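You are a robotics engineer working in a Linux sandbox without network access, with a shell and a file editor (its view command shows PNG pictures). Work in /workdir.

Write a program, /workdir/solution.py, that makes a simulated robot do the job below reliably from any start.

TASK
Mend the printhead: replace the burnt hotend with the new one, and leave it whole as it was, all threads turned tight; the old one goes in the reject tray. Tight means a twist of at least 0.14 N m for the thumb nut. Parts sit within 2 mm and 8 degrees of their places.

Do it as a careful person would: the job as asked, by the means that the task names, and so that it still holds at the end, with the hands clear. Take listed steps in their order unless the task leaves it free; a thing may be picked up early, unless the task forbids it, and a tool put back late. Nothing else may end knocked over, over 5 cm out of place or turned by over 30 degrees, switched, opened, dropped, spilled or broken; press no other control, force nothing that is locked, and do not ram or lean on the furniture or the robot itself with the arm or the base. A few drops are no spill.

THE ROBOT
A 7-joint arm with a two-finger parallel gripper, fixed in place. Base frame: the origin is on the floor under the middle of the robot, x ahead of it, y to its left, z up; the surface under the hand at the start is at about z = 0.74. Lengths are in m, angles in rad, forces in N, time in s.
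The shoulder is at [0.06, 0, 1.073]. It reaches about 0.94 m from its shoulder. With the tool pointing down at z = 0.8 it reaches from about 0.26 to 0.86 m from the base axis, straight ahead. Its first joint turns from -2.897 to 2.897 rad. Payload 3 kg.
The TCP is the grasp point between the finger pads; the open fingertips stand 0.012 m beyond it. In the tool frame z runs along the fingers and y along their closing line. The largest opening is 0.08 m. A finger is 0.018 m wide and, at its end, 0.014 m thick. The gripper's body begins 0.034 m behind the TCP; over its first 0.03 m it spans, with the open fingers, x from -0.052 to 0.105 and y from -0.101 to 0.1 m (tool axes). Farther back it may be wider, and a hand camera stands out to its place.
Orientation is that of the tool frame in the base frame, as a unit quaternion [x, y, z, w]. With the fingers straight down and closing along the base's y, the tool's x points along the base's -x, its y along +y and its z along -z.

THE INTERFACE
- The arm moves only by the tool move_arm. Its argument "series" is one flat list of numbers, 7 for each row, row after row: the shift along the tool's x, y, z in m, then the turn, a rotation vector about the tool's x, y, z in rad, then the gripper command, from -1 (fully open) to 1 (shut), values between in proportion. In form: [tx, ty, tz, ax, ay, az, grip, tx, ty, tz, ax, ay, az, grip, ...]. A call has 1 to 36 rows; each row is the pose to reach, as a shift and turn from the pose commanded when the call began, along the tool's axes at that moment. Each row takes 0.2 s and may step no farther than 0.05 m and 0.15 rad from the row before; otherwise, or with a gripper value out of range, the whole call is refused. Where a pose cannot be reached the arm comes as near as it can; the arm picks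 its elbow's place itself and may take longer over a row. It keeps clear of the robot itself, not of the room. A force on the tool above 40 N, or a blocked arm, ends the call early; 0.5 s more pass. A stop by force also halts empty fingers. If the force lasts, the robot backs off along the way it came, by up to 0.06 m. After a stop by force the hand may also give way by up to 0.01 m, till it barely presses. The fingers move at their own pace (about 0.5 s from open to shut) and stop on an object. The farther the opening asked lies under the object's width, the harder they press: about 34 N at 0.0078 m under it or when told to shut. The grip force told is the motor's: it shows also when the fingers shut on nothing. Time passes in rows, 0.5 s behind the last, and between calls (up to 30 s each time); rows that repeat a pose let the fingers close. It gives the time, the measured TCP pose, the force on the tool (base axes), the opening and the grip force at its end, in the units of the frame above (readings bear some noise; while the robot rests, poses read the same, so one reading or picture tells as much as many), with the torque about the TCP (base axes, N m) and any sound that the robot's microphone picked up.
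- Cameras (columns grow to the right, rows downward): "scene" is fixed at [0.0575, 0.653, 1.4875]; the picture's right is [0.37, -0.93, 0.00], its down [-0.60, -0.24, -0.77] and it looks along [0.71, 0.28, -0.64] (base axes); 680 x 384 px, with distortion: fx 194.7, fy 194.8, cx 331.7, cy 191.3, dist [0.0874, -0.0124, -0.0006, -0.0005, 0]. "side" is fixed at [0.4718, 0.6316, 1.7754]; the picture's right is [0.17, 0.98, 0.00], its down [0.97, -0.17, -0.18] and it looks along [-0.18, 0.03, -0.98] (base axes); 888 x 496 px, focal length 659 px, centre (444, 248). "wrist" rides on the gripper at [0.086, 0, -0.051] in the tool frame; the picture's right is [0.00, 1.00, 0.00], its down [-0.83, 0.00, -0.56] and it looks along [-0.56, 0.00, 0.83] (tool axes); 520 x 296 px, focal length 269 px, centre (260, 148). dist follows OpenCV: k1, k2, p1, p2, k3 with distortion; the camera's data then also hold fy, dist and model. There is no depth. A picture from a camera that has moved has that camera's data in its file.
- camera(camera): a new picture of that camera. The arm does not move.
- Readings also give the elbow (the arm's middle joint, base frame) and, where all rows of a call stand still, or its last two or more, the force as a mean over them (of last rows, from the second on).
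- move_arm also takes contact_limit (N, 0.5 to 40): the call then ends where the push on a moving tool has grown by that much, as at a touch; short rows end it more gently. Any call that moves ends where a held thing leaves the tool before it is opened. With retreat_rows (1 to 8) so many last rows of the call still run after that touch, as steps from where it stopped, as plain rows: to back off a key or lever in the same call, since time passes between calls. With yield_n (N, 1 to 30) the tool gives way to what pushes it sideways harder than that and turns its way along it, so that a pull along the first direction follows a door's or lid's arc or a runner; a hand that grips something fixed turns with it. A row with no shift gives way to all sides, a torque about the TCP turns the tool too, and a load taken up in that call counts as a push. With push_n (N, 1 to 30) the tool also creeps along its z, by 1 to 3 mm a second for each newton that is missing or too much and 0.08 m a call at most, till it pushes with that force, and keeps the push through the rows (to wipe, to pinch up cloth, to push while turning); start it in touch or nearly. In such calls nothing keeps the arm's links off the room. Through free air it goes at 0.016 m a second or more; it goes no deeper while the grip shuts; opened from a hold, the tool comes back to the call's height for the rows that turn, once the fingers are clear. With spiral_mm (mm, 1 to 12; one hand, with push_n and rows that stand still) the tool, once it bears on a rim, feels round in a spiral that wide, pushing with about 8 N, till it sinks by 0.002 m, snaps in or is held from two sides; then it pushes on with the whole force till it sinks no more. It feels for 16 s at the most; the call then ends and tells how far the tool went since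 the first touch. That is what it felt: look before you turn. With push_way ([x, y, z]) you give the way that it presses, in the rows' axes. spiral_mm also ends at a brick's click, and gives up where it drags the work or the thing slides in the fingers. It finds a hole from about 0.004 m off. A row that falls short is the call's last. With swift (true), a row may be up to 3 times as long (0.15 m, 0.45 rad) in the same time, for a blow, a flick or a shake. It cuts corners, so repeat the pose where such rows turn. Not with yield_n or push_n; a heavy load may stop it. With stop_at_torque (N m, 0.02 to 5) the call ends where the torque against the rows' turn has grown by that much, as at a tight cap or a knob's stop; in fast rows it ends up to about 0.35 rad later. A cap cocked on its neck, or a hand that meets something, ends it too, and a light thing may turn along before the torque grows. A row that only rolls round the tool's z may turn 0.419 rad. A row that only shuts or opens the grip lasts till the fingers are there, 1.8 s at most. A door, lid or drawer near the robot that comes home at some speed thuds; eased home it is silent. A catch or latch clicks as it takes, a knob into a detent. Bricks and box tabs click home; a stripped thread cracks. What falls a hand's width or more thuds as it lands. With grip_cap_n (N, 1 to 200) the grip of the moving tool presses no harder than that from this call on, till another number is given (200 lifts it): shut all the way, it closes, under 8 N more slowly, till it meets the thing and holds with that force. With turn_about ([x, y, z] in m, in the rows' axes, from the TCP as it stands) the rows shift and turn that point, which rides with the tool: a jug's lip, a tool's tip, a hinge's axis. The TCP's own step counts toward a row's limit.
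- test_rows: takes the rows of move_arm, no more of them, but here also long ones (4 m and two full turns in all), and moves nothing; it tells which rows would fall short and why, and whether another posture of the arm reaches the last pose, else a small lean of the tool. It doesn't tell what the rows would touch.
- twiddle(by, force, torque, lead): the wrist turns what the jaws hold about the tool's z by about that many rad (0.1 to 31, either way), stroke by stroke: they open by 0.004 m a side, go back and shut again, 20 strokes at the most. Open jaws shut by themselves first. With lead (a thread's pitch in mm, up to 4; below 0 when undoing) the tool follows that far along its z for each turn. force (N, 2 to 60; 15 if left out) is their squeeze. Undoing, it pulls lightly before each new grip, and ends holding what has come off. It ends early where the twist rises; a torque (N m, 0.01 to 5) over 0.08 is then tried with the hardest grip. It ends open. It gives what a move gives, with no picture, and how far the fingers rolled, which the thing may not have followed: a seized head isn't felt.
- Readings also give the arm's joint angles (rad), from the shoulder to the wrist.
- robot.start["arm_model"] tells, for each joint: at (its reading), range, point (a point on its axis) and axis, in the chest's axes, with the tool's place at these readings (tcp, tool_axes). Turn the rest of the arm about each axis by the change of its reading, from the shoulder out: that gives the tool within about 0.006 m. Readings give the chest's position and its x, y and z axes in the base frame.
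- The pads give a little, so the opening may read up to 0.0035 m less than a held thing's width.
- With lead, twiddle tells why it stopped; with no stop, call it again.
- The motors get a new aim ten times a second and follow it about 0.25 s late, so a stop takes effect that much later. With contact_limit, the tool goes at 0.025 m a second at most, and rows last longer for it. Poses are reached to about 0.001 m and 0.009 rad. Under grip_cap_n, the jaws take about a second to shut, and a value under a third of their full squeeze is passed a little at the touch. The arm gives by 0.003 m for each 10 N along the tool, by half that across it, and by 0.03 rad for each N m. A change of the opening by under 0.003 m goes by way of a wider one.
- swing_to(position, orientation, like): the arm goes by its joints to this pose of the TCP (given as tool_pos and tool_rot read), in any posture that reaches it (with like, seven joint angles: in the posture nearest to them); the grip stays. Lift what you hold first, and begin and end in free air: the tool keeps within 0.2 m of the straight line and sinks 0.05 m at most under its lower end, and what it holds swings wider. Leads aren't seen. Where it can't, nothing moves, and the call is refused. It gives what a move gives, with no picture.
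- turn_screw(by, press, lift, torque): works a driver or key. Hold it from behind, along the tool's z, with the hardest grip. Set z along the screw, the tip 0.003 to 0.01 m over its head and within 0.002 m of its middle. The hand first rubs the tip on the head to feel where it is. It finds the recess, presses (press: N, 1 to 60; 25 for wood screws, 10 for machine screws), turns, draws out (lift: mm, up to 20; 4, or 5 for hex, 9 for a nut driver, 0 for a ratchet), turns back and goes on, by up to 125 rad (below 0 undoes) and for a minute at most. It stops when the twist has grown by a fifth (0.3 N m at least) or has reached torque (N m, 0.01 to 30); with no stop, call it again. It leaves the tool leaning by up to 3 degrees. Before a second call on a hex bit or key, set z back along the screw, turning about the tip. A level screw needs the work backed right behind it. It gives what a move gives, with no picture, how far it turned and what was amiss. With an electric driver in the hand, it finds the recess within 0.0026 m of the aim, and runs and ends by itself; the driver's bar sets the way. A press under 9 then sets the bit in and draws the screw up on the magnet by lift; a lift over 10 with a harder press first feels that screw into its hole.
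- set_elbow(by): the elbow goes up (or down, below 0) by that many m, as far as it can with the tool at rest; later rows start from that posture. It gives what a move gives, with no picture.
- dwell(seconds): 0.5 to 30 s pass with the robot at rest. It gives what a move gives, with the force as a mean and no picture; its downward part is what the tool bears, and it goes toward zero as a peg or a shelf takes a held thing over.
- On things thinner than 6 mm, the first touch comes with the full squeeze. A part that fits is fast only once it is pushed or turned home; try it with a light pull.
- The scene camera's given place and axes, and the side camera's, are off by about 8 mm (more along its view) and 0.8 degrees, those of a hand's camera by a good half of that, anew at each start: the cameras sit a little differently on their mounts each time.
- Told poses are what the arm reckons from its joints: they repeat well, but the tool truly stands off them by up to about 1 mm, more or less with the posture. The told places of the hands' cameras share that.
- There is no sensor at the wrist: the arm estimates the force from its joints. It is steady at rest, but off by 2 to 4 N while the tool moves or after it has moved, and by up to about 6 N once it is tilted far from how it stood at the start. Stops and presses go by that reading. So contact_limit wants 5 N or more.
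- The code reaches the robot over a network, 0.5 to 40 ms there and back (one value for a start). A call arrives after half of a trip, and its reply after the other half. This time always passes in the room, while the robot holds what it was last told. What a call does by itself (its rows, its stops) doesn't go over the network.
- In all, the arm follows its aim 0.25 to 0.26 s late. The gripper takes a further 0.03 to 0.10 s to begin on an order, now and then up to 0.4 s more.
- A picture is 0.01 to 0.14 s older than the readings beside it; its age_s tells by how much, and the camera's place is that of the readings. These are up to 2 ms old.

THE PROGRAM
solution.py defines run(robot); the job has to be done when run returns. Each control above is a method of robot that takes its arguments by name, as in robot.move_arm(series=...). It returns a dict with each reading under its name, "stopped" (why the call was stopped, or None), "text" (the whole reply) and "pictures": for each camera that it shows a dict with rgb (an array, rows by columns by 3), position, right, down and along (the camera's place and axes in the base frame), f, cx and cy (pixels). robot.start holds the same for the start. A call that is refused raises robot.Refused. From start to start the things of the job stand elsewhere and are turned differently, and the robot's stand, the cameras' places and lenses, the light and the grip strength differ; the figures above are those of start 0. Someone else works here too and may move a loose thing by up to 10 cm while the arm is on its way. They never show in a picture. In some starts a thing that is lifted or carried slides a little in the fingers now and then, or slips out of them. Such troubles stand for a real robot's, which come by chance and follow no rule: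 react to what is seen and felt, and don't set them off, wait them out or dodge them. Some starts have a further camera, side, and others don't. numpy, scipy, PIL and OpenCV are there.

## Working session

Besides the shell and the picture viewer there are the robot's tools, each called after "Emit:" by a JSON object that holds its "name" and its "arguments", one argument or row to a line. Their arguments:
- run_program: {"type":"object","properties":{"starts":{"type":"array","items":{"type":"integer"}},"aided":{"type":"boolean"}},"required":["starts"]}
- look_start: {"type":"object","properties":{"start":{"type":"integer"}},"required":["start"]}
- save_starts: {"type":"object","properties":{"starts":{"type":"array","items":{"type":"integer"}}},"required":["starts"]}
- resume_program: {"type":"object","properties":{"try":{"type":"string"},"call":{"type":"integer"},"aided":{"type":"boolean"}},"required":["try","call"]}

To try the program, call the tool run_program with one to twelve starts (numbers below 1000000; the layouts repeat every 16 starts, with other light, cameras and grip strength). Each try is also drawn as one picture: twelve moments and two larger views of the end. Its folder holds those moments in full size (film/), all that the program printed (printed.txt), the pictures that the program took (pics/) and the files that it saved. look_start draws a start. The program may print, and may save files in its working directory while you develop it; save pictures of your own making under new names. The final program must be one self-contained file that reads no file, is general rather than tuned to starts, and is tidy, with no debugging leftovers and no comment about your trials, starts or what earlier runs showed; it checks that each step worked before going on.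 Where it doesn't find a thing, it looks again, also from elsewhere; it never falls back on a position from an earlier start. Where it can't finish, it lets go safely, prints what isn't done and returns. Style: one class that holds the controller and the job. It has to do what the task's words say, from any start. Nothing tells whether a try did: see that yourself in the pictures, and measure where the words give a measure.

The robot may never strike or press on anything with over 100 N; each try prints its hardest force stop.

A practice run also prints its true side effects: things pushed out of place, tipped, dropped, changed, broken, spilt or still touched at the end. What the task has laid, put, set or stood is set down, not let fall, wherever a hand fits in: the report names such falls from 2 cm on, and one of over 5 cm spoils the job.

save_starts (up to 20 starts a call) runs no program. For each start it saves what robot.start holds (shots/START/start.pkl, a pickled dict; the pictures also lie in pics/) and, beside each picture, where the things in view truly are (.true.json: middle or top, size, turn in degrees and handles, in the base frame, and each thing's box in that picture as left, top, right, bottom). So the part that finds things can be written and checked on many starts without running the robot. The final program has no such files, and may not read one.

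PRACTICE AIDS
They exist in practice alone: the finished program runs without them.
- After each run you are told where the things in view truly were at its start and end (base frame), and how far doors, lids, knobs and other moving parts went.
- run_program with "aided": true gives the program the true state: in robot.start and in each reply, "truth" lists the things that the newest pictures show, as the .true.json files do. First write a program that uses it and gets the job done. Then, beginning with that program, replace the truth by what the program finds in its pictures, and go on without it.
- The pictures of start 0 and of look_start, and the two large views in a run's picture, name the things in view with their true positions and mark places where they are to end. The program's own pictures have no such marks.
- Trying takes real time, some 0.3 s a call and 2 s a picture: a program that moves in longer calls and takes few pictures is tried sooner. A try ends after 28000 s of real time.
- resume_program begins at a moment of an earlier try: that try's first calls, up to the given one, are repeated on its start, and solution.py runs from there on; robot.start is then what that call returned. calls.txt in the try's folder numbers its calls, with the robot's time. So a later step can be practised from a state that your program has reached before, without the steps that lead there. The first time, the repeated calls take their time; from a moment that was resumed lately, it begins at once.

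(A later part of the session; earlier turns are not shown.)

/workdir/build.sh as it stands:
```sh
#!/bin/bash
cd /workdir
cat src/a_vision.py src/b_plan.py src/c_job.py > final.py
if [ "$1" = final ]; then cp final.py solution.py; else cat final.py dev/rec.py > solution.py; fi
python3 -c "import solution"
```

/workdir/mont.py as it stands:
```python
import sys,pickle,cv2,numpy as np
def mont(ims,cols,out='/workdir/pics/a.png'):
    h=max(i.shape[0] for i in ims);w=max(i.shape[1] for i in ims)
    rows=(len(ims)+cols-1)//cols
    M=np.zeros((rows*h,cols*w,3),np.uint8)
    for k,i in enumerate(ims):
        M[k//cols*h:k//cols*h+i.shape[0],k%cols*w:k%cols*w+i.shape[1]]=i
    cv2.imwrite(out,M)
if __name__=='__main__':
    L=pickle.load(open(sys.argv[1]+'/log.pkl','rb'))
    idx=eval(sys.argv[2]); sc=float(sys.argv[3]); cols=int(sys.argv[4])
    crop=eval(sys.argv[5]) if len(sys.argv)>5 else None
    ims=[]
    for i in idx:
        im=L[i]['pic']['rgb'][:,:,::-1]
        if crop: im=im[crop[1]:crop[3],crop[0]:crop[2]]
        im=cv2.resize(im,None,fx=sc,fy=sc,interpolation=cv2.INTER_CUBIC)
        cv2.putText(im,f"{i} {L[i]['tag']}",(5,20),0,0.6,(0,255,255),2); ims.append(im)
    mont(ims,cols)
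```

```bash
cd /workdir && sed -n 1,420p src/c_job.py
```

```text
# ---------------------------------------------------------------- the controller and the job

class PrintheadRepair:
    """Drives the robot through the repair. A step that goes wrong raises RuntimeError."""

    def __init__(self, robot):
        self.robot = robot
        self.reading = robot.start
        self.state = tool_state(self.measured())
        self.jaws = WIDEST
        self.held = None
        self.grasp = None
        self.failed_grasps = []
        self.unreached = []
        self.blocked_spots = []
        self.correction = np.eye(4)
        self.head = None
        self.bench = np.zeros((len(MAP_Y), len(MAP_X)), np.float32)
        self.nuts, self.cowl, self.fan, self.clamp, self.burnt, self.new = make_parts()
        self.parts = [*self.nuts, self.cowl, self.fan, self.clamp, self.burnt, self.new]
        self.tray = Record(name="reject tray", model=TRAY, colour=RED, placed=None)
        self.board = Record(name="hotend rest", model=BOARD, colour=WOOD, placed=None)

    # ---- the job

    def run(self):
        covers = [*self.nuts, self.cowl, self.fan, self.clamp]
        steps = [("survey the bench", self.survey)]
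        steps += [(f"take off the {part.name}", self.take_off, part) for part in covers]
        steps += [("put the burnt hotend in the reject tray", self.discard, self.burnt)]
        steps += [(f"fit the {part.name}", self.fit, part) for part in [self.new, *covers[::-1]]]
        steps += [("check the reject tray", self.discard, self.burnt)]
        while steps and self.attempt(*steps[0]):
            steps.pop(0)
        left = [step[0] for step in steps]
        if not self.attempt("withdraw", self.withdraw):
            left.append("withdraw")
        print("Not done: " + "; ".join(left) if left else "The printhead is mended.")

    def attempt(self, name, step, *parts):
        for _ in range(8):
            try:
                self.free_hand(parts)
                step(*parts)
                return True
            except Exception as trouble:
                print(f"Trying to {name}: {trouble}")
                self.sync()
        return False

    def free_hand(self, wanted):
        """Lets go, safely, of what a broken-off step left in the fingers, unless it is still wanted."""
        if self.held is None and self.jaws == 0 and self.reading["width"] > 3 * MM:
            self.open(opening_for(self.reading["width"]))
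        if self.held is not None and not any(self.held is part for part in wanted):
            self.set_down(self.held, self.free_spots(self.held))

    def take_off(self, part):
        if self.held is None and not self.is_parked(part):
            self.pick(part)
        if self.held is not None:
            self.set_down(part, self.free_spots(part))
        if not self.is_parked(part):
            raise RuntimeError("it does not lie clear of the head and the tray")

    def discard(self, part):
        if self.held is None:
            self.find_tray()
            if not part.seated and self.lies_in_tray(part):
                return
            self.pick(part)
        spots = [(30 * abs(x), apply(self.tray.placed, (x, 0, 4 * MM))) for x in (0, 0.015, -0.015)]
        if self.plan_placing(part, spots) is None:
            self.set_down(part, self.free_spots(part))
            raise RuntimeError("it needs another grip")
        self.set_down(part, spots, self.check_tray)
        if not self.lies_in_tray(part):
            raise RuntimeError("it is not seen in the tray")

    def fit(self, part):
        if not part.seated:
            self.fetch(part)
        if not part.seated:
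            self.insert(part)
        if part.model is NUT:
            self.tighten(part)
        else:
            self.press_home(part)

    def withdraw(self):
        self.move(raised(self.tool(), max(0.0, BENCH + 0.22 - self.state[2])))

    # ---- moving

    def measured(self):
        return pose(self.reading["tool_pos"], Rotation.from_quat(self.reading["tool_rot"]).as_rotvec())

    def tool(self):
        return tool_pose(self.state)

    def sync(self):
        self.state = tool_state(self.measured())

    def send(self, states, **options):
        """Runs the states as rows, and tells whether a touch or a twist ended them."""
        while states:
            chunk, states = states[:36], states[36:]
            steps = [inverse(self.tool()) @ tool_pose(state) for state in chunk]
            if any(angle_between(step, np.eye(4)) > 2.9 for step in steps):
                count = next(k for k, step in enumerate(steps) if angle_between(step, np.eye(4)) > 2.9)
                chunk, states, steps = chunk[:count], chunk[count:] + states, steps[:count]
            series = [float(value) for step in steps for value in (
                *step[:3, 3], *Rotation.from_matrix(step[:3, :3]).as_rotvec(), 1 - 2 * self.jaws / WIDEST)]
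            self.reading = self.robot.move_arm(series=series, **options)
            stopped = self.reading["stopped"]
            if stopped and "row's line" in stopped:
                way = unit(chunk[-1][:3] - self.state[:3])
                self.state[:3] += way * (way @ (self.measured()[:3, 3] - self.state[:3]))
            else:
                self.state = tool_state(self.measured()) if stopped else chunk[-1].copy()
            self.check_hold()
            if "out of reach" in self.reading["text"]:
                self.unreached.append(tool_pose(chunk[-1]))
                raise RuntimeError("a pose is out of reach")
            if stopped and "row's line" not in stopped and "torque grew" not in stopped:
                raise RuntimeError(stopped)
            if stopped:
                return True
        return False

    def check_hold(self):
        if self.held is not None and self.reading["stopped"] and "row's line" not in self.reading["stopped"]:
            self.reading = {**self.robot.dwell(seconds=1.0), "stopped": None}
        if self.held is not None and self.reading["width"] < self.grasp.gripped - 0.006:
            part, self.held = self.held, None
            part.placed = self.measured() @ self.grasp.in_hand
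            part.sure = False
            raise RuntimeError(f"the {part.name} slipped out of the fingers")

    def move(self, *targets, step=0.04, **options):
        """Goes through the poses on straight lines, pausing for a row at each."""
        states, last = [], self.state
        for target in map(tool_state, targets):
            change = target - last
            count = int(np.ceil(max(np.linalg.norm(change[:3]) / step,
                                    (abs(change[3]) + np.linalg.norm(change[4:])) / 0.14, 1e-9)))
            states += [last + change * k / count for k in range(1, count + 1)] + [target]
            last = target
        return self.send(states, **options)

    def feel(self, target, step=1.5 * MM):
        """Moves slowly towards the pose, and tells whether the tool touched something on the way."""
        return self.move(target, step=step, contact_limit=6.0)

    def roll(self, yaw):
        count = max(1, int(np.ceil(abs(yaw - self.state[3]) / 0.41)))
        self.send([np.r_[self.state[:3], value, 0, 0] for value in np.linspace(self.state[3], yaw, count + 1)[1:]])

    def aim(self, target, tolerance=0.3 * MM):
        """Comes down on the pose again, with the error taken out, until the arm reads close to it."""
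        for _ in range(4):
            if distance(self.measured(), target) < tolerance and angle_between(self.measured(), target) < 0.006:
                break
            self.sync()
            self.move(backed(target, 4 * MM), target, step=2 * MM)
        self.state = tool_state(target)

    def open(self, width):
        self.held = None
        self.jaws = min(width, WIDEST)
        self.send([self.state.copy()], grip_cap_n=200)

    def shut(self, force):
        self.jaws = 0.0
        self.send([self.state.copy()], grip_cap_n=force)
        return self.reading["width"]

    def travel(self, target):
        """Goes to the pose, rising first as far as it takes to pass over everything on the way."""
        if abs(self.reading["joint angles"][2]) > 0.8:
            self.reading = self.robot.set_elbow(by=0.2)
        self.sync()
        ground = self.ground()
        points = np.r_[HAND, finger_points(0.0, self.reading["width"])]
        if self.held is not None:
            points = np.r_[points, apply(self.grasp.in_hand, self.held.model.points[::3])]
        ways = [self.tool(), target]
        if max(map(stretch_of, path_through(ways))) > max(LONGEST, *map(stretch_of, ways)) + 1 * MM:
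            ways[1:1] = map(drawn_in, ways)
        path, heights = path_through(ways), np.maximum(ground.wide, 0.025)
        needed = np.array([tool[2, 3] + 0.008 - gap(ground, heights, tool, points) for tool in path])
        if (needed > [tool[2, 3] for tool in path]).any():
            level = max(needed.max(), min(way[2, 3] for way in ways))
            ways = [ways[0], *[raised(way, max(0.0, level - way[2, 3])) for way in ways], target]
        self.move(*ways[1:], step=0.04 if self.held is None else 0.025)

    # ---- what is where

    def things(self, without=None):
        listed = [(thing.model, thing.placed) for thing in (*self.parts, self.tray, self.board)
                  if thing.placed is not None and thing is not without and thing is not self.held
                  and getattr(thing, "sure", True)]
        return [(NEST, self.head), *listed]

    def ground(self, without=None, daring=0.0):
        """The height map; its cautious guess of the unknown things is lowered by daring."""
        return add_things(self.bench - daring, self.head, self.things(without))

    def assembly(self, parts=None):
        parts = [part for part in self.parts if part.seated] if parts is None else parts
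        return build(NEST.solids + [moved(solid, part.seat) for part in parts for solid in part.model.solids], 2.0)

    def place_head(self, head):
        self.head = head
        for part in self.parts:
            if part.seated:
                part.placed = head @ part.seat

    def oddness(self, centre, radius=0.45):
        """Rates places for a search round the centre: the leaflet is out, and other things' places are unlikely."""
        def rate(point):
            height = self.bench[map_cells(apply(inverse(self.head), point))]
            return np.inf if height > 0.04 or np.linalg.norm((point - centre)[:2]) > radius else 7 * height
        return rate

    def picture(self):
        picture = self.robot.camera(camera="wrist")["pictures"]["wrist"]
        tool, half = self.measured(), self.reading["width"] / 2
        fingers = [(FINGER, tool @ flip @ pose((0, half, 0))) for flip in (np.eye(4), HALF_TURN)]
        return make_view(picture, self.correction, fingers)

    def look(self, target, reach, yaw, pitch=0.0, unlike=None, without=None):
        """A picture of the point from that far, from the free side nearest to the yaw."""
        ground, things = self.ground(), self.things(without)
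        points = np.r_[HAND, finger_points(0.0, WIDEST)]
        outward = unit((target - SHOULDER) * [1, 1, 0])
        options = []
        for change, lean, extra in product(np.arange(-12, 12) * 15 * DEG, (0, 12, 24, 36), (0, 0.05, 0.15, 0.3)):
            tool = pose(turn=np.cross(outward, (0, 0, 1)) * lean * DEG) @ tool_pose([0, 0, 0, yaw + change, 0, pitch])
            tool = shifted(tool, target - apply(tool, CAMERA + SIGHT * (reach + extra)))
            eye = apply(tool, CAMERA)
            cost = abs(change) + lean / 15 + extra * 20
            if unlike is not None:
                cost += 9 * max(0.0, unit(eye - target) @ unit(unlike.pose[:3, 3] - target) - 0.8)
            options.append((cost, tool, eye))
        around = target + grid(*[(-0.012, 0.012)] * 2, [0.004])
        best = (np.inf, None)
        for cost, tool, eye in sorted(options, key=lambda option: option[0]):
            if cost < best[0] and reachable(tool, 0.705) and gap(ground, ground.wide, tool, points) > 0.012:
                cost += 3 * count_near(tool, self.unreached, 0.1)
                if without is not None:
                    cost += 3 * np.mean(np.any([hidden(*thing, around, eye) for thing in things], axis=0))
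                best = min(best, (cost, tool), key=lambda option: option[0])
        if best[1] is None:
            raise RuntimeError("there is no room for a look")
        if self.held is None and self.jaws < 0.03:
            self.open(0.03)
        self.travel(best[1])
        return self.picture()

    def facing(self):
        """The yaw at which the camera looks at the head from its front."""
        return heading(self.head) + np.pi / 2

    def overviews(self):
        for x, y, reach, pitch in ((-0.13, -0.08, 0.40, 0.25), (0.13, -0.08, 0.40, 0.25),
                                   (0.14, 0.03, 0.36, 0.0), (-0.14, 0.03, 0.36, 0.0)):
            yield self.look(apply(self.head, (x, y, 0)), reach, self.facing(), pitch)

    def survey(self):
        for part in self.parts:
            part.seated = part.sure = part is not self.new
        first = self.find_head()
        views = [first, *self.overviews()]
        middle = apply(self.head, (0, 0, 0.045))
        close = [self.look(middle, 0.18, self.facing() + turn) for turn in (0.0, -1.3, 1.3, 2.6)]
        self.calibrate([first, *close])
        self.touch_head()
        self.calibrate([first, *close])
        views = [corrected(view, self.correction) for view in views + close[:1]]
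        floor = self.head[2, 3]
        for thing, rests in ((self.tray, rests_of(TRAY, turns(2, 18, np.pi), [floor], 1)),
                             (self.new, rests_of(NEW_HOTEND, [np.eye(4)], [floor + 2 * MM])),
                             (self.board, rests_of(BOARD, [np.eye(4)], [floor], 60))):
            found = [recognise(view, thing, rests, self.things(thing), self.oddness(middle, 0.4))
                     for view in views[1:5]]
            merit, placed = max(found, key=lambda result: result[0])
            thing.placed = placed if merit > 0.75 else None
        known = self.things() + ([] if self.new.placed is None else [(NEW_HOTEND, self.new.placed)])
        self.bench = chart_bench(views, self.head, known)
        self.locate(self.new)

    def find_head(self):
        """Looks where the fixed camera sees the cowl's colour, and then all along the bench."""
        scene = make_view(self.robot.camera(camera="scene")["pictures"]["scene"], np.eye(4))
        _, _, sizes, pixels = cv2.connectedComponentsWithStats((scene.labels == TEAL).astype(np.uint8))
        hints = [at_height(scene, pixels[k], BENCH + 0.05) - SHOULDER for k in np.argsort(-sizes[1:, 4]) + 1]
        bearings = [np.arctan2(y, x) for x, y, _ in hints if 0.35 < np.hypot(x, y) < 0.9 and x > 0][:2]
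        whole = Record(model=self.assembly(), colour=TEAL)
        for bearing in bearings + [value * DEG for value in (60, 30, 0, -30, -60)]:
            start = bearing_of(self.tool())
            sweep = np.linspace(start, bearing, int(abs(bearing - start) / 0.6) + 2)[1:]
            self.move(*[tool_pose([SHOULDER[0] + 0.55 * np.cos(a), 0.55 * np.sin(a), BENCH + 0.3, a, 0, 0])
                        for a in sweep])
            view = self.picture()
            merit, placed = recognise(view, whole, rests_of(whole.model, [np.eye(4)], [BENCH], 36))
            if merit > 1.15:
                ways = [placed, placed @ HALF_TURN @ pose((0, 1.5 * MM, 0))]
                placed, _ = best_fit(view, whole.model, ways, (5, 5, 5, 0.1, 0.1, 4), play=3)
                self.place_head(pose((*placed[:2, 3], BENCH), (0, 0, heading(placed))))
                return view
        raise RuntimeError("the printhead is not in sight")

    def calibrate(self, views):
        """Fits the camera's place on the hand, and the head's place on the bench, to views from several sides."""
        model = self.assembly()
        views = [corrected(view, self.correction) for view in views]
        starts = [raised(self.head, height) for height in (-0.009, 0.0, 0.009)]
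        seen = [best_fit(view, model, starts, (3, 3, 4, 0.5, 0.5, 2), play=24)[0] for view in views]
        corners = grid((-0.05, 0.05), (-0.05, 0.05), (0, 0.07))

        def scene(step):
            head = nudged(self.head, (*step[6:8], 0, 0, 0, step[8]))
            return [(corrected(view, nudged(self.correction, step[:6])), model, head, ()) for view in views]

        def misses(step):
            errors = [project(moved_view, apply(head, corners)) - project(view, apply(placed, corners))
                      for (moved_view, _, head, _), view, placed in zip(scene(step), views, seen)]
            return np.r_[np.ravel(errors), step / (5, 5, 8, 0.5, 0.5, 0.5, 10, 10, 5)]

        rough = least_squares(misses, np.zeros(9), loss="soft_l1").x
        fine, support = adjust(lambda step: scene(rough + step), (2, 2, 2, 0.3, 0.3, 0.3, 2, 2, 1), (3, 2, 1.5))
        if support < 0.5:
            raise RuntimeError("the views of the printhead do not agree")
        head = scene(rough + fine)[0][2]
        self.correction = nudged(self.correction, (rough + fine)[:6])
        self.place_head(head)

    def touch_top(self, part, clearance):
        """Presses lightly on the part with the shut fingers; returns how much higher it is than expected."""
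        top = part.model.corners[:, 2].max()
        tool = self.plan_grasp(part).tool.copy()
        tool[2, 3] = part.placed[2, 3] + top + TIP
        self.travel(raised(tool, clearance + 0.01))
        self.open(0.0)
        self.move(raised(tool, clearance))
        touched = self.feel(raised(tool, -clearance))
        excess = self.measured()[2, 3] - tool[2, 3] if touched else -np.inf
        self.move(raised(self.tool(), clearance + 0.005), step=0.01)
        return excess

    def touch_head(self):
        excess = self.touch_top(self.cowl, 0.015)
        if not np.isfinite(excess):
            raise RuntimeError("the cowl was not felt")
        self.place_head(raised(self.head, excess))

    def check_tray(self, view):
        others = self.things(self.tray)
        placed, _ = best_fit(view, TRAY, [self.tray.placed], (2, 2, 0.3, 0.1, 0.1, 2), others, 3)
        inside = silhouettes(view, [(TRAY, placed)]) & ~silhouettes(view, [*others, *view.fingers], 3)
        if inside.sum() < 500 or np.mean(view.labels[inside] == RED) < 0.88:
            self.find_tray()
            raise RuntimeError("the tray has been moved")

    def find_tray(self):
        rests = rests_of(TRAY, turns(2, 18, np.pi), [self.head[2, 3]], 1)
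        for view in self.views_for(self.tray, (0.3, 0.4)):
            merit, placed = recognise(view, self.tray, rests, self.things(self.tray), self.oddness(self.head[:3, 3]))
            if merit > 1.0:
                self.tray.placed = placed
                return
        raise RuntimeError("the reject tray is not in sight")

    def lies_in_tray(self, part):
        if not self.is_seen(part):
            self.locate(part)
        x, y, z = apply(inverse(self.tray.placed) @ part.placed, part.model.middle)
        return abs(x) < 0.05 and abs(y) < 0.033 and z < 0.021

    def views_for(self, thing, reaches):
        """Pictures of where the thing was last, and then of the whole bench."""
        if thing.placed is not None:
            target = apply(thing.placed, thing.model.middle)
            target[2] = min(target[2], self.head[2, 3] + 0.03)
            for reach in reaches:
                yield self.look(target, reach, self.facing(), without=thing)
        yield from self.overviews()
        for x, y in ((-0.3, 0.0), (-0.25, -0.2), (0.0, -0.25), (0.25, -0.2), (0.3, 0.0)):
            yield self.look(apply(self.head, (x, y, 0)), 0.4, self.facing())

    def is_parked(self, part):
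        if not part.sure:
            self.locate(part)
        return distance(part.placed, self.head) > 0.09 and (
            self.tray.placed is None or distance(part.placed, self.tray.placed) > 0.06)

    def hints_for(self, part):
        """Places where the part seems to lie, each with the view that suggests it."""
        before = self.head if part.placed is None else part.placed
        others, oddness = self.things(part), self.oddness(before[:3, 3])
        rests = rests_of(part.model, part.lies, [self.head[2, 3]])
        for count, view in enumerate(self.views_for(part, (0.2, 0.34))):
            _, placed = recognise(view, part, rests, others, oddness)
            if placed is not None:
                yield apply(placed, part.model.middle), view
            if count == 1 and distance(before, self.head) < 0.2:
                yield self.head[:3, 3], view

    def locate(self, part):
        """Searches for the part, and measures its pose from two sides."""
        part.sure, tried = False, []
        for hint, view in self.hints_for(part):
            if sum(np.linalg.norm((hint - other)[:2]) < 0.02 for other in tried) > 1:
                continue
            tried.append(hint)
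            placed = self.measure(part, hint, view)
            if placed is not None:
```

```bash
cd /workdir && sed -n 420,830p src/c_job.py
```

```text
            if placed is not None:
                before = self.head if part.placed is None else part.placed
                twins = [placed @ twin for twin in part.twins]
                part.placed = min(twins, key=lambda twin: angle_between(twin, before) - 9 * twin[2, 2])
                part.sure = True
                self.note_seat(part)
                return
        raise RuntimeError(f"the {part.name} is not in sight")

    def note_seat(self, part):
        seat = self.head @ part.seat
        *aside, above = (part.placed - seat)[:3, 3]
        part.seated = np.hypot(*aside) < 1.5 * MM and above < part.short + 1.5 * MM and part.placed[2, 2] > 0.995
        if part.seated:
            part.placed = seat

    def review(self, known):
        """Makes sure of the other loose parts, since one of them may have been moved into the way."""
        for part in self.parts:
            if part is not known and not part.seated and not (part.sure and self.is_seen(part)):
                self.locate(part)

    def is_seen(self, part):
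        return self.confirm(part, self.look(part.placed[:3, 3], 0.2, self.state[3], without=part))

    def measure(self, part, hint, view):
        """The part's pose, if it lies near the hint; the views also tell the places of the tray and the rest."""
        ground, others = self.ground(part), self.things(part)
        below = ground.lean[map_cells(apply(ground.back, hint) + grid(*[(-0.02, 0, 0.02)] * 2, [0]))].max()
        middle = np.r_[hint[:2], max(hint[2], self.head[2, 3] + min(below, 0.045))]
        views = [self.look(middle, 0.16, self.state[3], without=part)]
        views.append(self.look(middle, 0.16, self.state[3], unlike=views[0], without=part))
        placed, support = find_pose([view, *views], part, others, ground, middle)
        if support < 0.55 + min(0.07, self.oddness(middle)(apply(placed, part.model.middle))):
            return None
        for thing in (self.tray, self.board):
            if thing.placed is not None and distance(thing.placed, placed) < 0.12:
                seen, support = refine(views, thing.model, thing.placed, (2, 2, 0.1, 0.02, 0.02, 1),
                                       [(part.model, placed)])
                thing.placed = seen if support > 0.3 else thing.placed
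        return placed

    def confirm(self, part, view):
        """Whether the view shows the part about where it should be; if so, its pose is brought up to date."""
        others = self.things(part)
        placed, support = best_fit(view, part.model, [part.placed], (2, 2, 0.2, 0.5, 0.5, 3), others,
                                   6 if part.seated else 12)
        part.sure = support > part.clarity - (0.15 if agreement(view, part, placed, others) > 0.25 else 0.0)
        if part.sure:
            part.placed = steadied(view, part.model, placed, part.placed, np.array([0, 0, 1.0]))
        return part.sure

    def inspect(self, part):
        """Measures how the part sits in the fingers, and returns the picture."""
        view, tool = self.picture(), self.measured()
        pads, before = tool @ pose((0, 0, 9 * MM)), tool @ self.grasp.in_hand
        doubt = (1.5, 0.3, 1.5, 5 if part.rolls else 0.3, 4, 0.3) if self.grasp.usual else (2, 2, 2, 5, 5, 5)
        placed, support = refine([view], part.model, before, doubt, axes=pads)
        if support < part.clarity + 0.03:
            slides = [nudged(pads, (x, 0, z, 0, turn, 0)) @ inverse(pads) @ before
                      for x, z, turn in product((-4, 0, 4), (0, 4), (-24, -12, 0, 12, 24))]
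            slid_to, better = max((refine([view], part.model, start, doubt, axes=pads) for start in slides),
                                  key=lambda fit: fit[1])
            if better > support + 0.1:
                placed, support = slid_to, better
        if support > 0.4:
            self.grasp.in_hand = inverse(tool) @ steadied(view, part.model, placed, before)
        view.fingers.append((part.model, tool @ self.grasp.in_hand))
        return view

    # ---- picking up and setting down

    def choose(self, options, ground, in_head=False, surcharge=lambda option: 0.0):
        """Of options that come in order of cost, the best whose tool pose is in reach and has room."""
        best = (np.inf, None)
        for option in options:
            tool, cost = option.tool, option.cost
            if cost >= best[0]:
                break
            if lean_of(tool) > 56 * DEG or not reachable(tool, LONGEST + 0.01 * in_head):
                continue
            way = [backed(tool, length) for length in (0, 0.015, 0.04, 0.08)]
            room = min(gap(ground, ground.wide, stage, HAND) for stage in way)
            if not in_head:
                fingers = finger_points(option.width, option.opening)
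                if room < 1.5 * MM or any(gap(ground, ground.tight, stage, fingers) < 0.7 * MM for stage in way):
                    continue
                cost += (gap(ground, ground.snug, tool, fingers) < 2 * MM) + (gap(ground, ground.wide, tool, fingers) < 0) / 2
            cost += 100 * max(0.0, 0.01 - room) + 80 * max(0.0, stretch_of(tool) - 0.7) + 0.05 * abs(wrist_roll(tool))
            cost += 1.5 * count_near(tool, self.failed_grasps, 0.006) + 3 * count_near(tool, self.unreached, 0.1)
            if cost < best[0]:
                best = min(best, (cost + surcharge(option), option), key=lambda choice: choice[0])
        return best[1]

    def suited_grasp(self, part, placed, ground):
        """The best grip on the part at that pose with which the hand also reaches its seat, if there is one."""
        seats = [self.head @ part.seat @ spin for spin in part.spins]
        return self.choose([grasp for grasp in usual_grasps(part, placed) if lean_of(grasp.tool) < 14 * DEG and any(
            reachable(seat @ inverse(grasp.in_hand), LONGEST + 0.005) for seat in seats)], ground)

    def plan_grasp(self, part):
        """A grip that suits the head if there is one, or else one that lets the part be set down better."""
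        if part.seated:
            return self.choose(usual_grasps(part, part.placed), self.ground(part), in_head=True)
        for daring in (0.0, 0.02):
            ground = self.ground(part, daring)
            grasp = self.suited_grasp(part, part.placed, ground)
            if grasp is None or sum(distance(grasp.tool, failed) < 0.006 for failed in self.failed_grasps) > 1:
                grasp = self.choose(other_grasps(part), ground,
                                    surcharge=lambda other: stance_costs(part, other).min() / 2) or grasp
            if grasp is not None:
                return grasp
        return None

    def make_room(self, part):
        """Moves the nearest loose part that can be gripped out of the way."""
        loose = [other for other in self.parts if other is not part and other.sure and not other.seated]
        for other in sorted(loose, key=lambda other: distance(other.placed, part.placed)):
            if distance(other.placed, part.placed) < 0.12 and self.plan_grasp(other) is not None:
                self.blocked_spots.append(other.placed)
                self.pick(other)
                self.set_down(other, self.free_spots(other))
                return
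        part.sure = False

    def fetch(self, part):
        """Gets the part into a grip that suits the head, setting it down upright in between if need be."""
        for _ in range(5):
            if self.held is None:
                if not part.sure:
                    self.locate(part)
                if part.seated:
                    return
                self.pick(part)
            if self.grasp.usual:
                return
            self.set_down(part, self.free_spots(part))
        raise RuntimeError(f"the {part.name} does not come to lie upright")

    def pick(self, part):
        grasp = self.plan_grasp(part)
        if grasp is None:
            self.make_room(part)
            raise RuntimeError(f"the fingers had no room at the {part.name}")
        if part.seated and part.model is NUT:
            self.unscrew(part, grasp)
        else:
            self.take_hold(part, grasp)
        if self.move(raised(self.tool(), part.entry + 4 * MM), step=3 * MM, contact_limit=20.0):
            raise RuntimeError(f"the {part.name} is caught")
        part.seated = False
        self.inspect(part)

    def take_hold(self, part, grasp):
        self.travel(backed(grasp.tool, 0.03 if part.seated else 0.08))
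        self.open(grasp.opening)
        if not part.seated:
            before = part.placed
            if not self.confirm(part, self.picture()):
                raise RuntimeError(f"the {part.name} is not where it was")
            if part.model is NUT:
                part.placed = shifted(before, part.placed[:3, 3] - before[:3, 3])
            grasp.tool = part.placed @ inverse(before) @ grasp.tool
            self.move(backed(grasp.tool, 0.03))
        self.failed_grasps.append(grasp.tool)
        self.sync()
        if not self.reach_in(grasp.tool):
            self.back_out(part)
            self.review(part)
            raise RuntimeError("the fingers met something on the way in")
        self.shut(7)
        grasp.gripped = self.shut(part.squeeze)
        if abs(grasp.gripped + 1 * MM - grasp.width) > (3 * MM if grasp.usual else 0.2 * grasp.width + 3 * MM):
            part.seated = part.seated and grasp.gripped > 3 * MM
            self.open(grasp.opening)
            self.back_out(part)
            raise RuntimeError(f"the fingers missed the {part.name}")
        self.failed_grasps.pop()
        error = apply(inverse(grasp.tool), self.measured()[:3, 3])
        grasp.in_hand = shifted(grasp.in_hand, -error * [1, 0, 1])
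        self.held, self.grasp = part, grasp

    def reach_in(self, tool):
        """Feels its way to the pose, and tells whether it got there."""
        if self.feel(backed(tool, 6 * MM), 2.5 * MM):
            return False
        self.aim(backed(tool, 6 * MM), 0.5 * MM)
        return not self.feel(tool) or distance(self.measured(), tool) < 1.5 * MM

    def back_out(self, part):
        part.sure = part.seated
        self.move(backed(self.tool(), 0.04), step=0.01)

    def free_spots(self, part):
        """Places on the bare bench with room for the part, each with its cost."""
        ground = self.ground(part)
        room = cv2.distanceTransform((ground.exact < 0.5 * MM).astype(np.uint8), cv2.DIST_L2, 5) * MM
        spots = grid(np.arange(-0.27, 0.28, 0.015), np.arange(-0.28, 0.0, 0.015), [0.0])
        radius = np.linalg.norm((part.model.corners - part.model.middle)[:, :2], axis=1).max()
        spare = room[map_cells(spots)] - max(radius + 0.012, 0.035)
        places = apply(self.head, spots)
        costs = 8 * np.hypot(1.3 * spots[:, 0], spots[:, 1]) + 50 * np.maximum(0.0, 0.015 - spare)
        if part is not self.new and self.new.sure and not self.new.seated:
            costs += 30 * np.maximum(0.0, radius + 0.08 - np.linalg.norm(places - self.new.placed[:3, 3], axis=1))
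        for blocked in self.blocked_spots:
            costs += 5 * (np.linalg.norm(places - blocked[:3, 3], axis=1) < radius + 0.05)
        return [(costs[k], places[k]) for k in np.argsort(costs) if spare[k] > 0][:120]

    def plan_placing(self, part, spots):
        """Where to set the part down; one that is held in a makeshift grip needs room for the next."""
        grasp, ground, options = self.grasp, self.ground(part), []
        costs = stance_costs(part, grasp)
        for k, turn in product(np.argsort(costs)[:3], np.arange(12) * 30 * DEG):
            tool = tool_pose([0, 0, 0, self.facing() + turn, *TILTS[k]])
            placed = max((tool @ grasp.in_hand @ twin for twin in part.twins), key=lambda twin: twin[2, 2].round(3))
            foot = np.r_[apply(placed, part.model.middle)[:2], lowest(part.model, placed)]
            twist = min(angle_between(placed @ spin, self.head) for spin in part.spins)
            ahead = max(0.0, tool[:3, 2] @ self.head[:3, 1] - 0.5)
            options += [Record(tool=shifted(tool, spot - foot), width=grasp.width, opening=opening_for(grasp.width),
                               cost=costs[k] + cost + 0.2 * twist + 4 * ahead, spot=spot, placed=placed)
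                        for cost, spot in spots]

        def hindrance(option):
            up = option.placed[:3, 2]
            if grasp.usual or part is self.burnt:
                return 0
            if part_lean(part, option.placed[2, :3]) < part.topples[0]:
                upright = rests_of(part.model, [pose(option.spot, (0, 0, heading(option.placed)))], [option.spot[2]], 1)
                return 4 * (self.suited_grasp(part, upright[0], ground) is None)
            yaw = np.arctan2(-up[1], -up[0])
            grips = [tool_pose([*option.spot + slip * up * [1, 1, 0] + (0, 0, 0.014), yaw + turn, 0, -20 * DEG])
                     for slip, turn in product((-0.02, 0.03), (-0.25, 0.25))]
            return sum(not reachable(grip) or gap(ground, ground.wide, grip, HAND) < 2 * MM for grip in grips)

        option = self.choose(sorted(options, key=lambda option: option.cost), ground, surcharge=hindrance)
        return None if option is None else option.tool

    def set_down(self, part, spots, check=None):
        for _ in range(2):
            tool = self.plan_placing(part, spots)
            if tool is None:
                raise RuntimeError(f"there is no room to set down the {part.name}")
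            placed = tool @ self.grasp.in_hand
            self.travel(raised(tool, 0.034))
            view = self.inspect(part)
            if angle_between(placed, tool @ self.grasp.in_hand) < 10 * DEG:
                break
        if check is not None:
            check(view)
        floor = lowest(part.model, placed)
        tool = raised(tool, floor - lowest(part.model, tool @ self.grasp.in_hand))
        if self.feel(raised(tool, 8 * MM), 2.5 * MM):
            self.blocked_spots.append(placed)
            self.move(raised(tool, 0.04), step=0.01)
            raise RuntimeError(f"something is in the way under the {part.name}")
        self.feel(raised(tool, -6 * MM))
        self.release(part)
        part.placed = raised(part.placed, min(0.0, floor + 0.5 * MM - lowest(part.model, part.placed)))
        part.sure = self.grasp.usual and self.confirm(part, self.picture())

    def release(self, part):
        part.placed = self.measured() @ self.grasp.in_hand
        self.move(raised(self.tool(), 0.2 * MM))
        self.open(opening_for(self.grasp.width))
        self.move(backed(self.tool(), 0.025), step=0.008)

    # ---- building up

    def insert(self, part):
        """Lowers the part onto its guides, and tries a little to each side while it does not go on."""
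        seats = [self.head @ part.seat @ spin for spin in part.spins]
        options = [Record(tool=seat @ inverse(self.grasp.in_hand), seat=seat, cost=0.0) for seat in seats]
        seat = self.choose(options, self.ground(part), in_head=True).seat
        hover = part.entry + 3 * MM
        self.travel(raised(seat @ inverse(self.grasp.in_hand), hover + 4 * MM))
        for x, y in ((0, 0), (0, 0.7), (0, -0.7), (0.7, 0), (-0.7, 0), (0, 1.4), (0, -1.4), (1.3, 0), (-1.3, 0)):
            view = self.inspect(part)
            head, _ = refine([view], self.assembly(), self.head, (0.4, 0.4, 0.01, 0.01, 0.01, 0.1), reaches=(3, 2, 1.5))
            tool = head @ pose((x * MM, y * MM, 0)) @ inverse(self.head) @ seat @ inverse(self.grasp.in_hand)
            self.aim(raised(tool, hover))
            self.feel(raised(tool, part.short - (0 if part.shallower else 2 * MM)))
            if self.measured()[2, 3] - tool[2, 3] < part.short + 2.8 * MM:
                self.release(part)
                part.seated, part.placed = True, self.head @ part.seat
                return
            self.move(raised(self.tool(), hover + tool[2, 3] - self.measured()[2, 3]), step=3 * MM)
        self.grasp.usual = False
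        raise RuntimeError(f"the {part.name} does not go into its place")

    def press_home(self, part):
        excess = self.touch_top(part, 6 * MM)
        seat = part.placed
        seen = self.confirm(part, self.look(apply(seat, part.model.middle), 0.15, self.facing()))
        if not -2 * MM < excess < 1 * MM or not seen or distance(part.placed, seat) > 1.5 * MM:
            part.seated = part.sure = False
            raise RuntimeError(f"the {part.name} does not sit in its place")
        part.placed = seat

    # ---- the thumb nuts

    def stroke_range(self, tool):
        """The longest range of yaws through which the hand can turn about this pose."""
        ground = self.ground()
        yaws = bearing_of(tool) - np.linspace(WRIST_ROLL[1] - 0.15, WRIST_ROLL[0] + 0.15, 41)
        free = [gap(ground, ground.wide, tool_pose([*tool[:3, 3], yaw, 0, 0]), HAND) > 2 * MM for yaw in yaws]
        runs, _ = ndimage.label(free)
        if not runs.any():
            raise RuntimeError("the hand has no room to turn")
        longest = yaws[runs == np.bincount(runs[runs > 0]).argmax()]
        return longest[0], longest[-1]

    def straddle(self, nut, rise, yaw):
        """Puts the open fingers round the nut, which stands so much above its seat."""
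        tool = tool_pose([*(self.head @ nut.seat @ nut.grip)[:3, 3] + (0, 0, rise), yaw, 0, 0])
        self.travel(raised(tool, 0.025))
        self.open(opening_for(nut.width) + 2 * MM)
        self.sync()
        if self.feel(raised(tool, 2 * MM), 2.5 * MM):
            self.back_out(nut)
            raise RuntimeError("the fingers met something on the way in")
        self.aim(tool, 0.4 * MM)

    def stroke(self, nut, yaw, force):
        """Grips the nut and turns it to the yaw; returns by how much that raises it."""
        if abs(self.shut(force) + 1 * MM - nut.width) > 3 * MM:
            self.open(opening_for(nut.width))
            nut.seated = False
            self.back_out(nut)
            raise RuntimeError(f"the {nut.name} is not between the fingers")
        rise = (yaw - self.state[3]) * THREAD_PITCH / (2 * np.pi)
        self.roll(yaw)
        return rise

    def wind_back(self, nut, yaw, rise):
        self.open(opening_for(nut.width) + 2 * MM)
        self.move(raised(self.tool(), rise))
        self.roll(yaw)

    def nut_rise(self, nut):
        """How far the nut is seen above its seat."""
        seat = self.head @ nut.seat
        view = self.look(apply(seat, (0, 0, 0.02)), 0.13, self.facing(), without=nut)
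        covers = [(part.model, part.placed) for part in self.parts if part.seated]
        head, _ = refine([view], NEST, self.head, (0.4, 0.4, 0.01, 0.01, 0.01, 0.1), covers, (3, 2, 1.5))
        fits = [refine([view], NUT, raised(head @ nut.seat, rise * MM), (0.2, 0.2, 2, 0.1, 0.1, 0.1),
                       self.things(nut), (3, 2, 1.5)) for rise in range(0, 11, 2)]
        placed, support = max(fits, key=lambda fit: fit[1])
        if support < 0.4:
            nut.seated = nut.sure = False
            raise RuntimeError(f"the {nut.name} is not seen on its stud")
        nut.placed = raised(seat, placed[2, 3] - seat[2, 3])
        return placed[2, 3] - seat[2, 3]

    def unscrew(self, nut, grasp):
        """Turns the nut stroke by stroke until a light pull finds it free, and keeps hold of it."""
        rise = max(0.0, self.nut_rise(nut))
        first, last = self.stroke_range(grasp.tool)
        self.straddle(nut, rise, first)
        for count in range(int(70 / (last - first)) + 1):
            gain = self.stroke(nut, last, 200 if count == 0 else nut.squeeze)
            gain = min(gain, max(0.0, THREAD_LENGTH - rise))
            rise += gain
            if rise >= THREAD_LENGTH - 0.01 * MM:
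                tool = self.tool()
                if not self.feel(raised(tool, 5 * MM)):
                    grasp.gripped = self.reading["width"]
                    grasp.in_hand = shifted(grasp.in_hand, (0, 0, -gain))
                    self.held, self.grasp = nut, grasp
                    return
                self.move(tool, step=2 * MM)
            self.wind_back(nut, first, gain)
        self.back_out(nut)
        raise RuntimeError(f"the {nut.name} does not come off")

    def resists(self, nut):
        """Whether the nut stops a slow turn with the hardest grip, long enough to pass over one of its flutes."""
        self.shut(200)
        stopped = self.send([self.state - (0, 0, 0, 0.05 * k, 0, 0) for k in range(1, 13)], stop_at_torque=TIGHT)
        self.open(opening_for(nut.width) + 2 * MM)
        return stopped

    def tighten(self, nut):
        """Runs the nut down with a light grip until it twice resists the full twist, and sees that it is down."""
        first, last = self.stroke_range(self.head @ nut.seat @ nut.grip)
        rise = np.clip(self.nut_rise(nut) + 1 * MM, 0.0, THREAD_LENGTH)
        self.straddle(nut, rise, last)
        tight = False
        for _ in range(int(70 / (last - first)) + 1):
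            gain = self.stroke(nut, first, 16)
            self.wind_back(nut, last, max(gain, -max(rise, 0.0)))
            rise += gain
            tight = rise < -0.5 * MM and self.resists(nut) and self.resists(nut)
            if tight:
                break
        self.move(raised(self.tool(), 0.025), step=0.008)
        if self.nut_rise(nut) > 1.2 * MM:
            self.pick(nut)
            raise RuntimeError(f"the {nut.name} did not run down its thread")
        if not tight:
            raise RuntimeError(f"the {nut.name} was not felt to be tight")


def run(robot):
    PrintheadRepair(robot).run()
```

```bash
cd /workdir && ls runs | tail -15; cat dev/m.py; cat dev/res.py; grep -n "clamp" runs/026_start46/trace.txt | cut -c1-200 | head -70
```

```text
025_start45
025_start46
025_start47
026_start32
026_start34
026_start38
026_start39
026_start41
026_start44
026_start45
026_start46
026_start48
026_start49
026_start52
026_start53
import sys,cv2,glob
sys.path.insert(0,'/workdir')
from mont import mont
d='/workdir/runs/'+sys.argv[1]; idx=eval(sys.argv[2]); sc=float(sys.argv[3]); cols=int(sys.argv[4])
crop=eval(sys.argv[5]) if len(sys.argv)>5 else None
fs=sorted(f for f in glob.glob(d+'/pics/*.png') if '/000_' not in f)
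fs.sort(key=lambda f:int(f.split('/')[-1].split('_')[0]))
ims=[]
for i in idx:
    im=cv2.imread(fs[i])
    if crop: im=im[crop[1]:crop[3],crop[0]:crop[2]]
    im=cv2.resize(im,None,fx=sc,fy=sc,interpolation=cv2.INTER_CUBIC)
    cv2.putText(im,str(i),(5,20),0,0.6,(0,255,255),2); ims.append(im)
mont(ims,cols)
"""python3 dev/res.py RUNDIR "step name" -> writes solution.py that resumes there; prints call number"""
import sys,pickle,base64,glob,os
d=glob.glob('/workdir/runs/'+sys.argv[1]+'*')[0]
st=pickle.load(open(d+'/states.pkl','rb'))
name=[n for n in st if sys.argv[2] in n][0]
os.system('/workdir/build.sh')
s=open('/workdir/solution.py').read().replace('_RESUME=None','_RESUME=%r'%base64.b64encode(st[name][1]))
s=s.replace('_LIMIT=2000','_LIMIT='+(sys.argv[3] if len(sys.argv)>3 else '400'))
open('/workdir/solution.py','w').write(s)
print(os.path.basename(d),name,'call',st[name][0])
172:==== take off the clamp call 235 t 390.2 q [1.107, 0.604, 0.108, 2.058, -0.133, 0.485, 0.531]
173:> take_off(clamp) call 235
174:  > pick(clamp) call 235
175:    plan_grasp(clamp) = G(tool([2.5, 21.0, 60.1] yaw -180.0 lean 0.0) w11.8 c0.00 True)
176:    > take_hold(clamp, G(tool([2.5, 21.0, 60.1] yaw -180.0 lean 0.0) w11.8 c0.00 True)) call 235
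182:    inspect(clamp) = . in_hand [-2.35, -0.63, 22.7] [-0.0, -0.8, 179.9] pic 32
183:  > set_down(clamp, [120]) call 245
184:    plan_placing(clamp, [120]) = tool([47.4, -160.6, 23.0] yaw -180.0 lean 0.0)
185:    inspect(clamp) = . in_hand [-2.59, -0.33, 22.5] [-0.0, 0.1, 179.8] pic 33
190:    confirm(clamp, .) = True pic 34
301:==== fit the clamp call 354 t 596.3 q [0.86, 0.817, 0.269, 1.457, -0.25, 0.902, 0.422]
302:> fit(clamp) call 354
303:  > fetch(clamp) call 354
304:    > pick(clamp) call 354
305:      plan_grasp(clamp) = G(tool([47.2, -159.7, 21.2] yaw 179.6 lean 0.1) w11.8 c0.00 True)
306:      > take_hold(clamp, G(tool([47.2, -159.7, 21.2] yaw 179.6 lean 0.1) w11.8 c0.00 True)) call 354
309:        confirm(clamp, .) = True pic 55
313:        > review(clamp) call 365
343:> fit(clamp) call 382
344:  > fetch(clamp) call 382
345:    > locate(clamp) call 382
347:      recognise(., clamp, [96], [9], <function PrintheadRepair.oddness.<local) = (1.742, pose([44.6, -159.8, 0.9] zxy [179.7, -1.4, -0.1]))
348:      > measure(clamp, [0.3229, 0.4872, 0.7452], .) call 384
353:    > pick(clamp) call 388
354:      plan_grasp(clamp) = G(tool([44.7, -159.8, 16.9] yaw 77.8 lean 0.1) w43.8 c0.57 False)
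355:      > take_hold(clamp, G(tool([44.7, -159.8, 16.9] yaw 77.8 lean 0.1) w43.8 c0.57 False)) call 388
358:        confirm(clamp, .) = True pic 67
364:      inspect(clamp) = . in_hand [0.03, 0.01, 15.94] [-1.7, 0.0, 89.9] pic 68
365:    > set_down(clamp, [120]) call 399
366:      plan_placing(clamp, [120]) = tool([30.0, -189.8, 16.1] yaw 90.0 lean 0.0)
367:      inspect(clamp) = . in_hand [0.03, 0.01, 15.94] [-1.7, 0.0, 89.9] pic 69
370:    > locate(clamp) call 406
372:      recognise(., clamp, [96], [9], <function PrintheadRepair.oddness.<local) = (1.647, pose([29.9, -190.1, 0.8] zxy [-168.4, -0.8, -0.1]))
373:      > measure(clamp, [0.291, 0.4764, 0.7451], .) call 408
378:    > pick(clamp) call 412
379:      plan_grasp(clamp) = G(tool([29.0, -185.8, 19.1] yaw -78.4 lean 20.0) w43.8 c0.99 False)
380:      > take_hold(clamp, G(tool([29.0, -185.8, 19.1] yaw -78.4 lean 20.0) w43.8 c0.99 False)) call 412
383:        confirm(clamp, .) = True pic 73
389:      inspect(clamp) = . in_hand [-2.74, -0.16, 6.41] [159.4, 0.4, -89.0] pic 74
390:    > set_down(clamp, [120]) call 423
391:      plan_placing(clamp, [120]) = tool([156.5, -130.2, 17.6] yaw -180.0 lean 45.0)
394:      inspect(clamp) = . in_hand [-3.18, -0.1, 5.88] [158.9, 0.6, -89.6] pic 75
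397:    > locate(clamp) call 431
399:      recognise(., clamp, [96], [9], <function PrintheadRepair.oddness.<local) = (1.691, pose([173.9, -128.8, 6.2] zxy [-100.1, 89.9, 9.2]))
400:      > measure(clamp, [0.4314, 0.4218, 0.744], .) call 433
407:    > pick(clamp) call 438
408:      plan_grasp(clamp) = G(tool([155.9, -129.1, 17.6] yaw 179.3 lean 47.0) w43.8 c2.04 False)
409:      > take_hold(clamp, G(tool([155.9, -129.1, 17.6] yaw 179.3 lean 47.0) w43.8 c2.04 False)) call 438
412:        confirm(clamp, .) = True pic 79
414:        > review(clamp) call 444
436:> fit(clamp) call 454
437:  > fetch(clamp) call 454
438:    > locate(clamp) call 454
440:      recognise(., clamp, [96], [9], <function PrintheadRepair.oddness.<local) = (1.654, pose([174.0, -129.0, 5.7] zxy [-163.4, 89.5, 72.9]))
441:      > measure(clamp, [0.4313, 0.4215, 0.7435], .) call 456
446:    > pick(clamp) call 460
447:      plan_grasp(clamp) = G(tool([161.9, -130.0, 17.6] yaw -174.6 lean 47.0) w43.8 c2.17 False)
448:      > take_hold(clamp, G(tool([161.9, -130.0, 17.6] yaw -174.6 lean 47.0) w43.8 c2.17 False)) call 460
451:        confirm(clamp, .) = True pic 88
457:      inspect(clamp) = . in_hand [2.4, -0.1, 18.43] [-43.0, -1.2, -90.9] pic 89
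458:    > set_down(clamp, [120]) call 471
459:      plan_placing(clamp, [120]) = tool([-11.3, -106.7, 19.8] yaw 120.0 lean 25.0)
460:      inspect(clamp) = . in_hand [2.57, -0.38, 18.71] [-42.9, 0.1, -89.0] pic 90
463:    > locate(clamp) call 478
465:      recognise(., clamp, [96], [9], <function PrintheadRepair.oddness.<local) = (1.63, pose([-14.1, -100.5, 0.4] zxy [30.7, 0.8, 0.1]))
466:      > measure(clamp, [0.3239, 0.5706, 0.7447], .) call 480
471:    > pick(clamp) call 484
472:      plan_grasp(clamp) = G(tool([-16.0, -101.9, 21.0] yaw 30.8 lean 1.7) w11.8 c0.00 True)
473:      > take_hold(clamp, G(tool([-16.0, -101.9, 21.0] yaw 30.8 lean 1.7) w11.8 c0.00 True)) call 484
476:        confirm(clamp, .) = True pic 94
```

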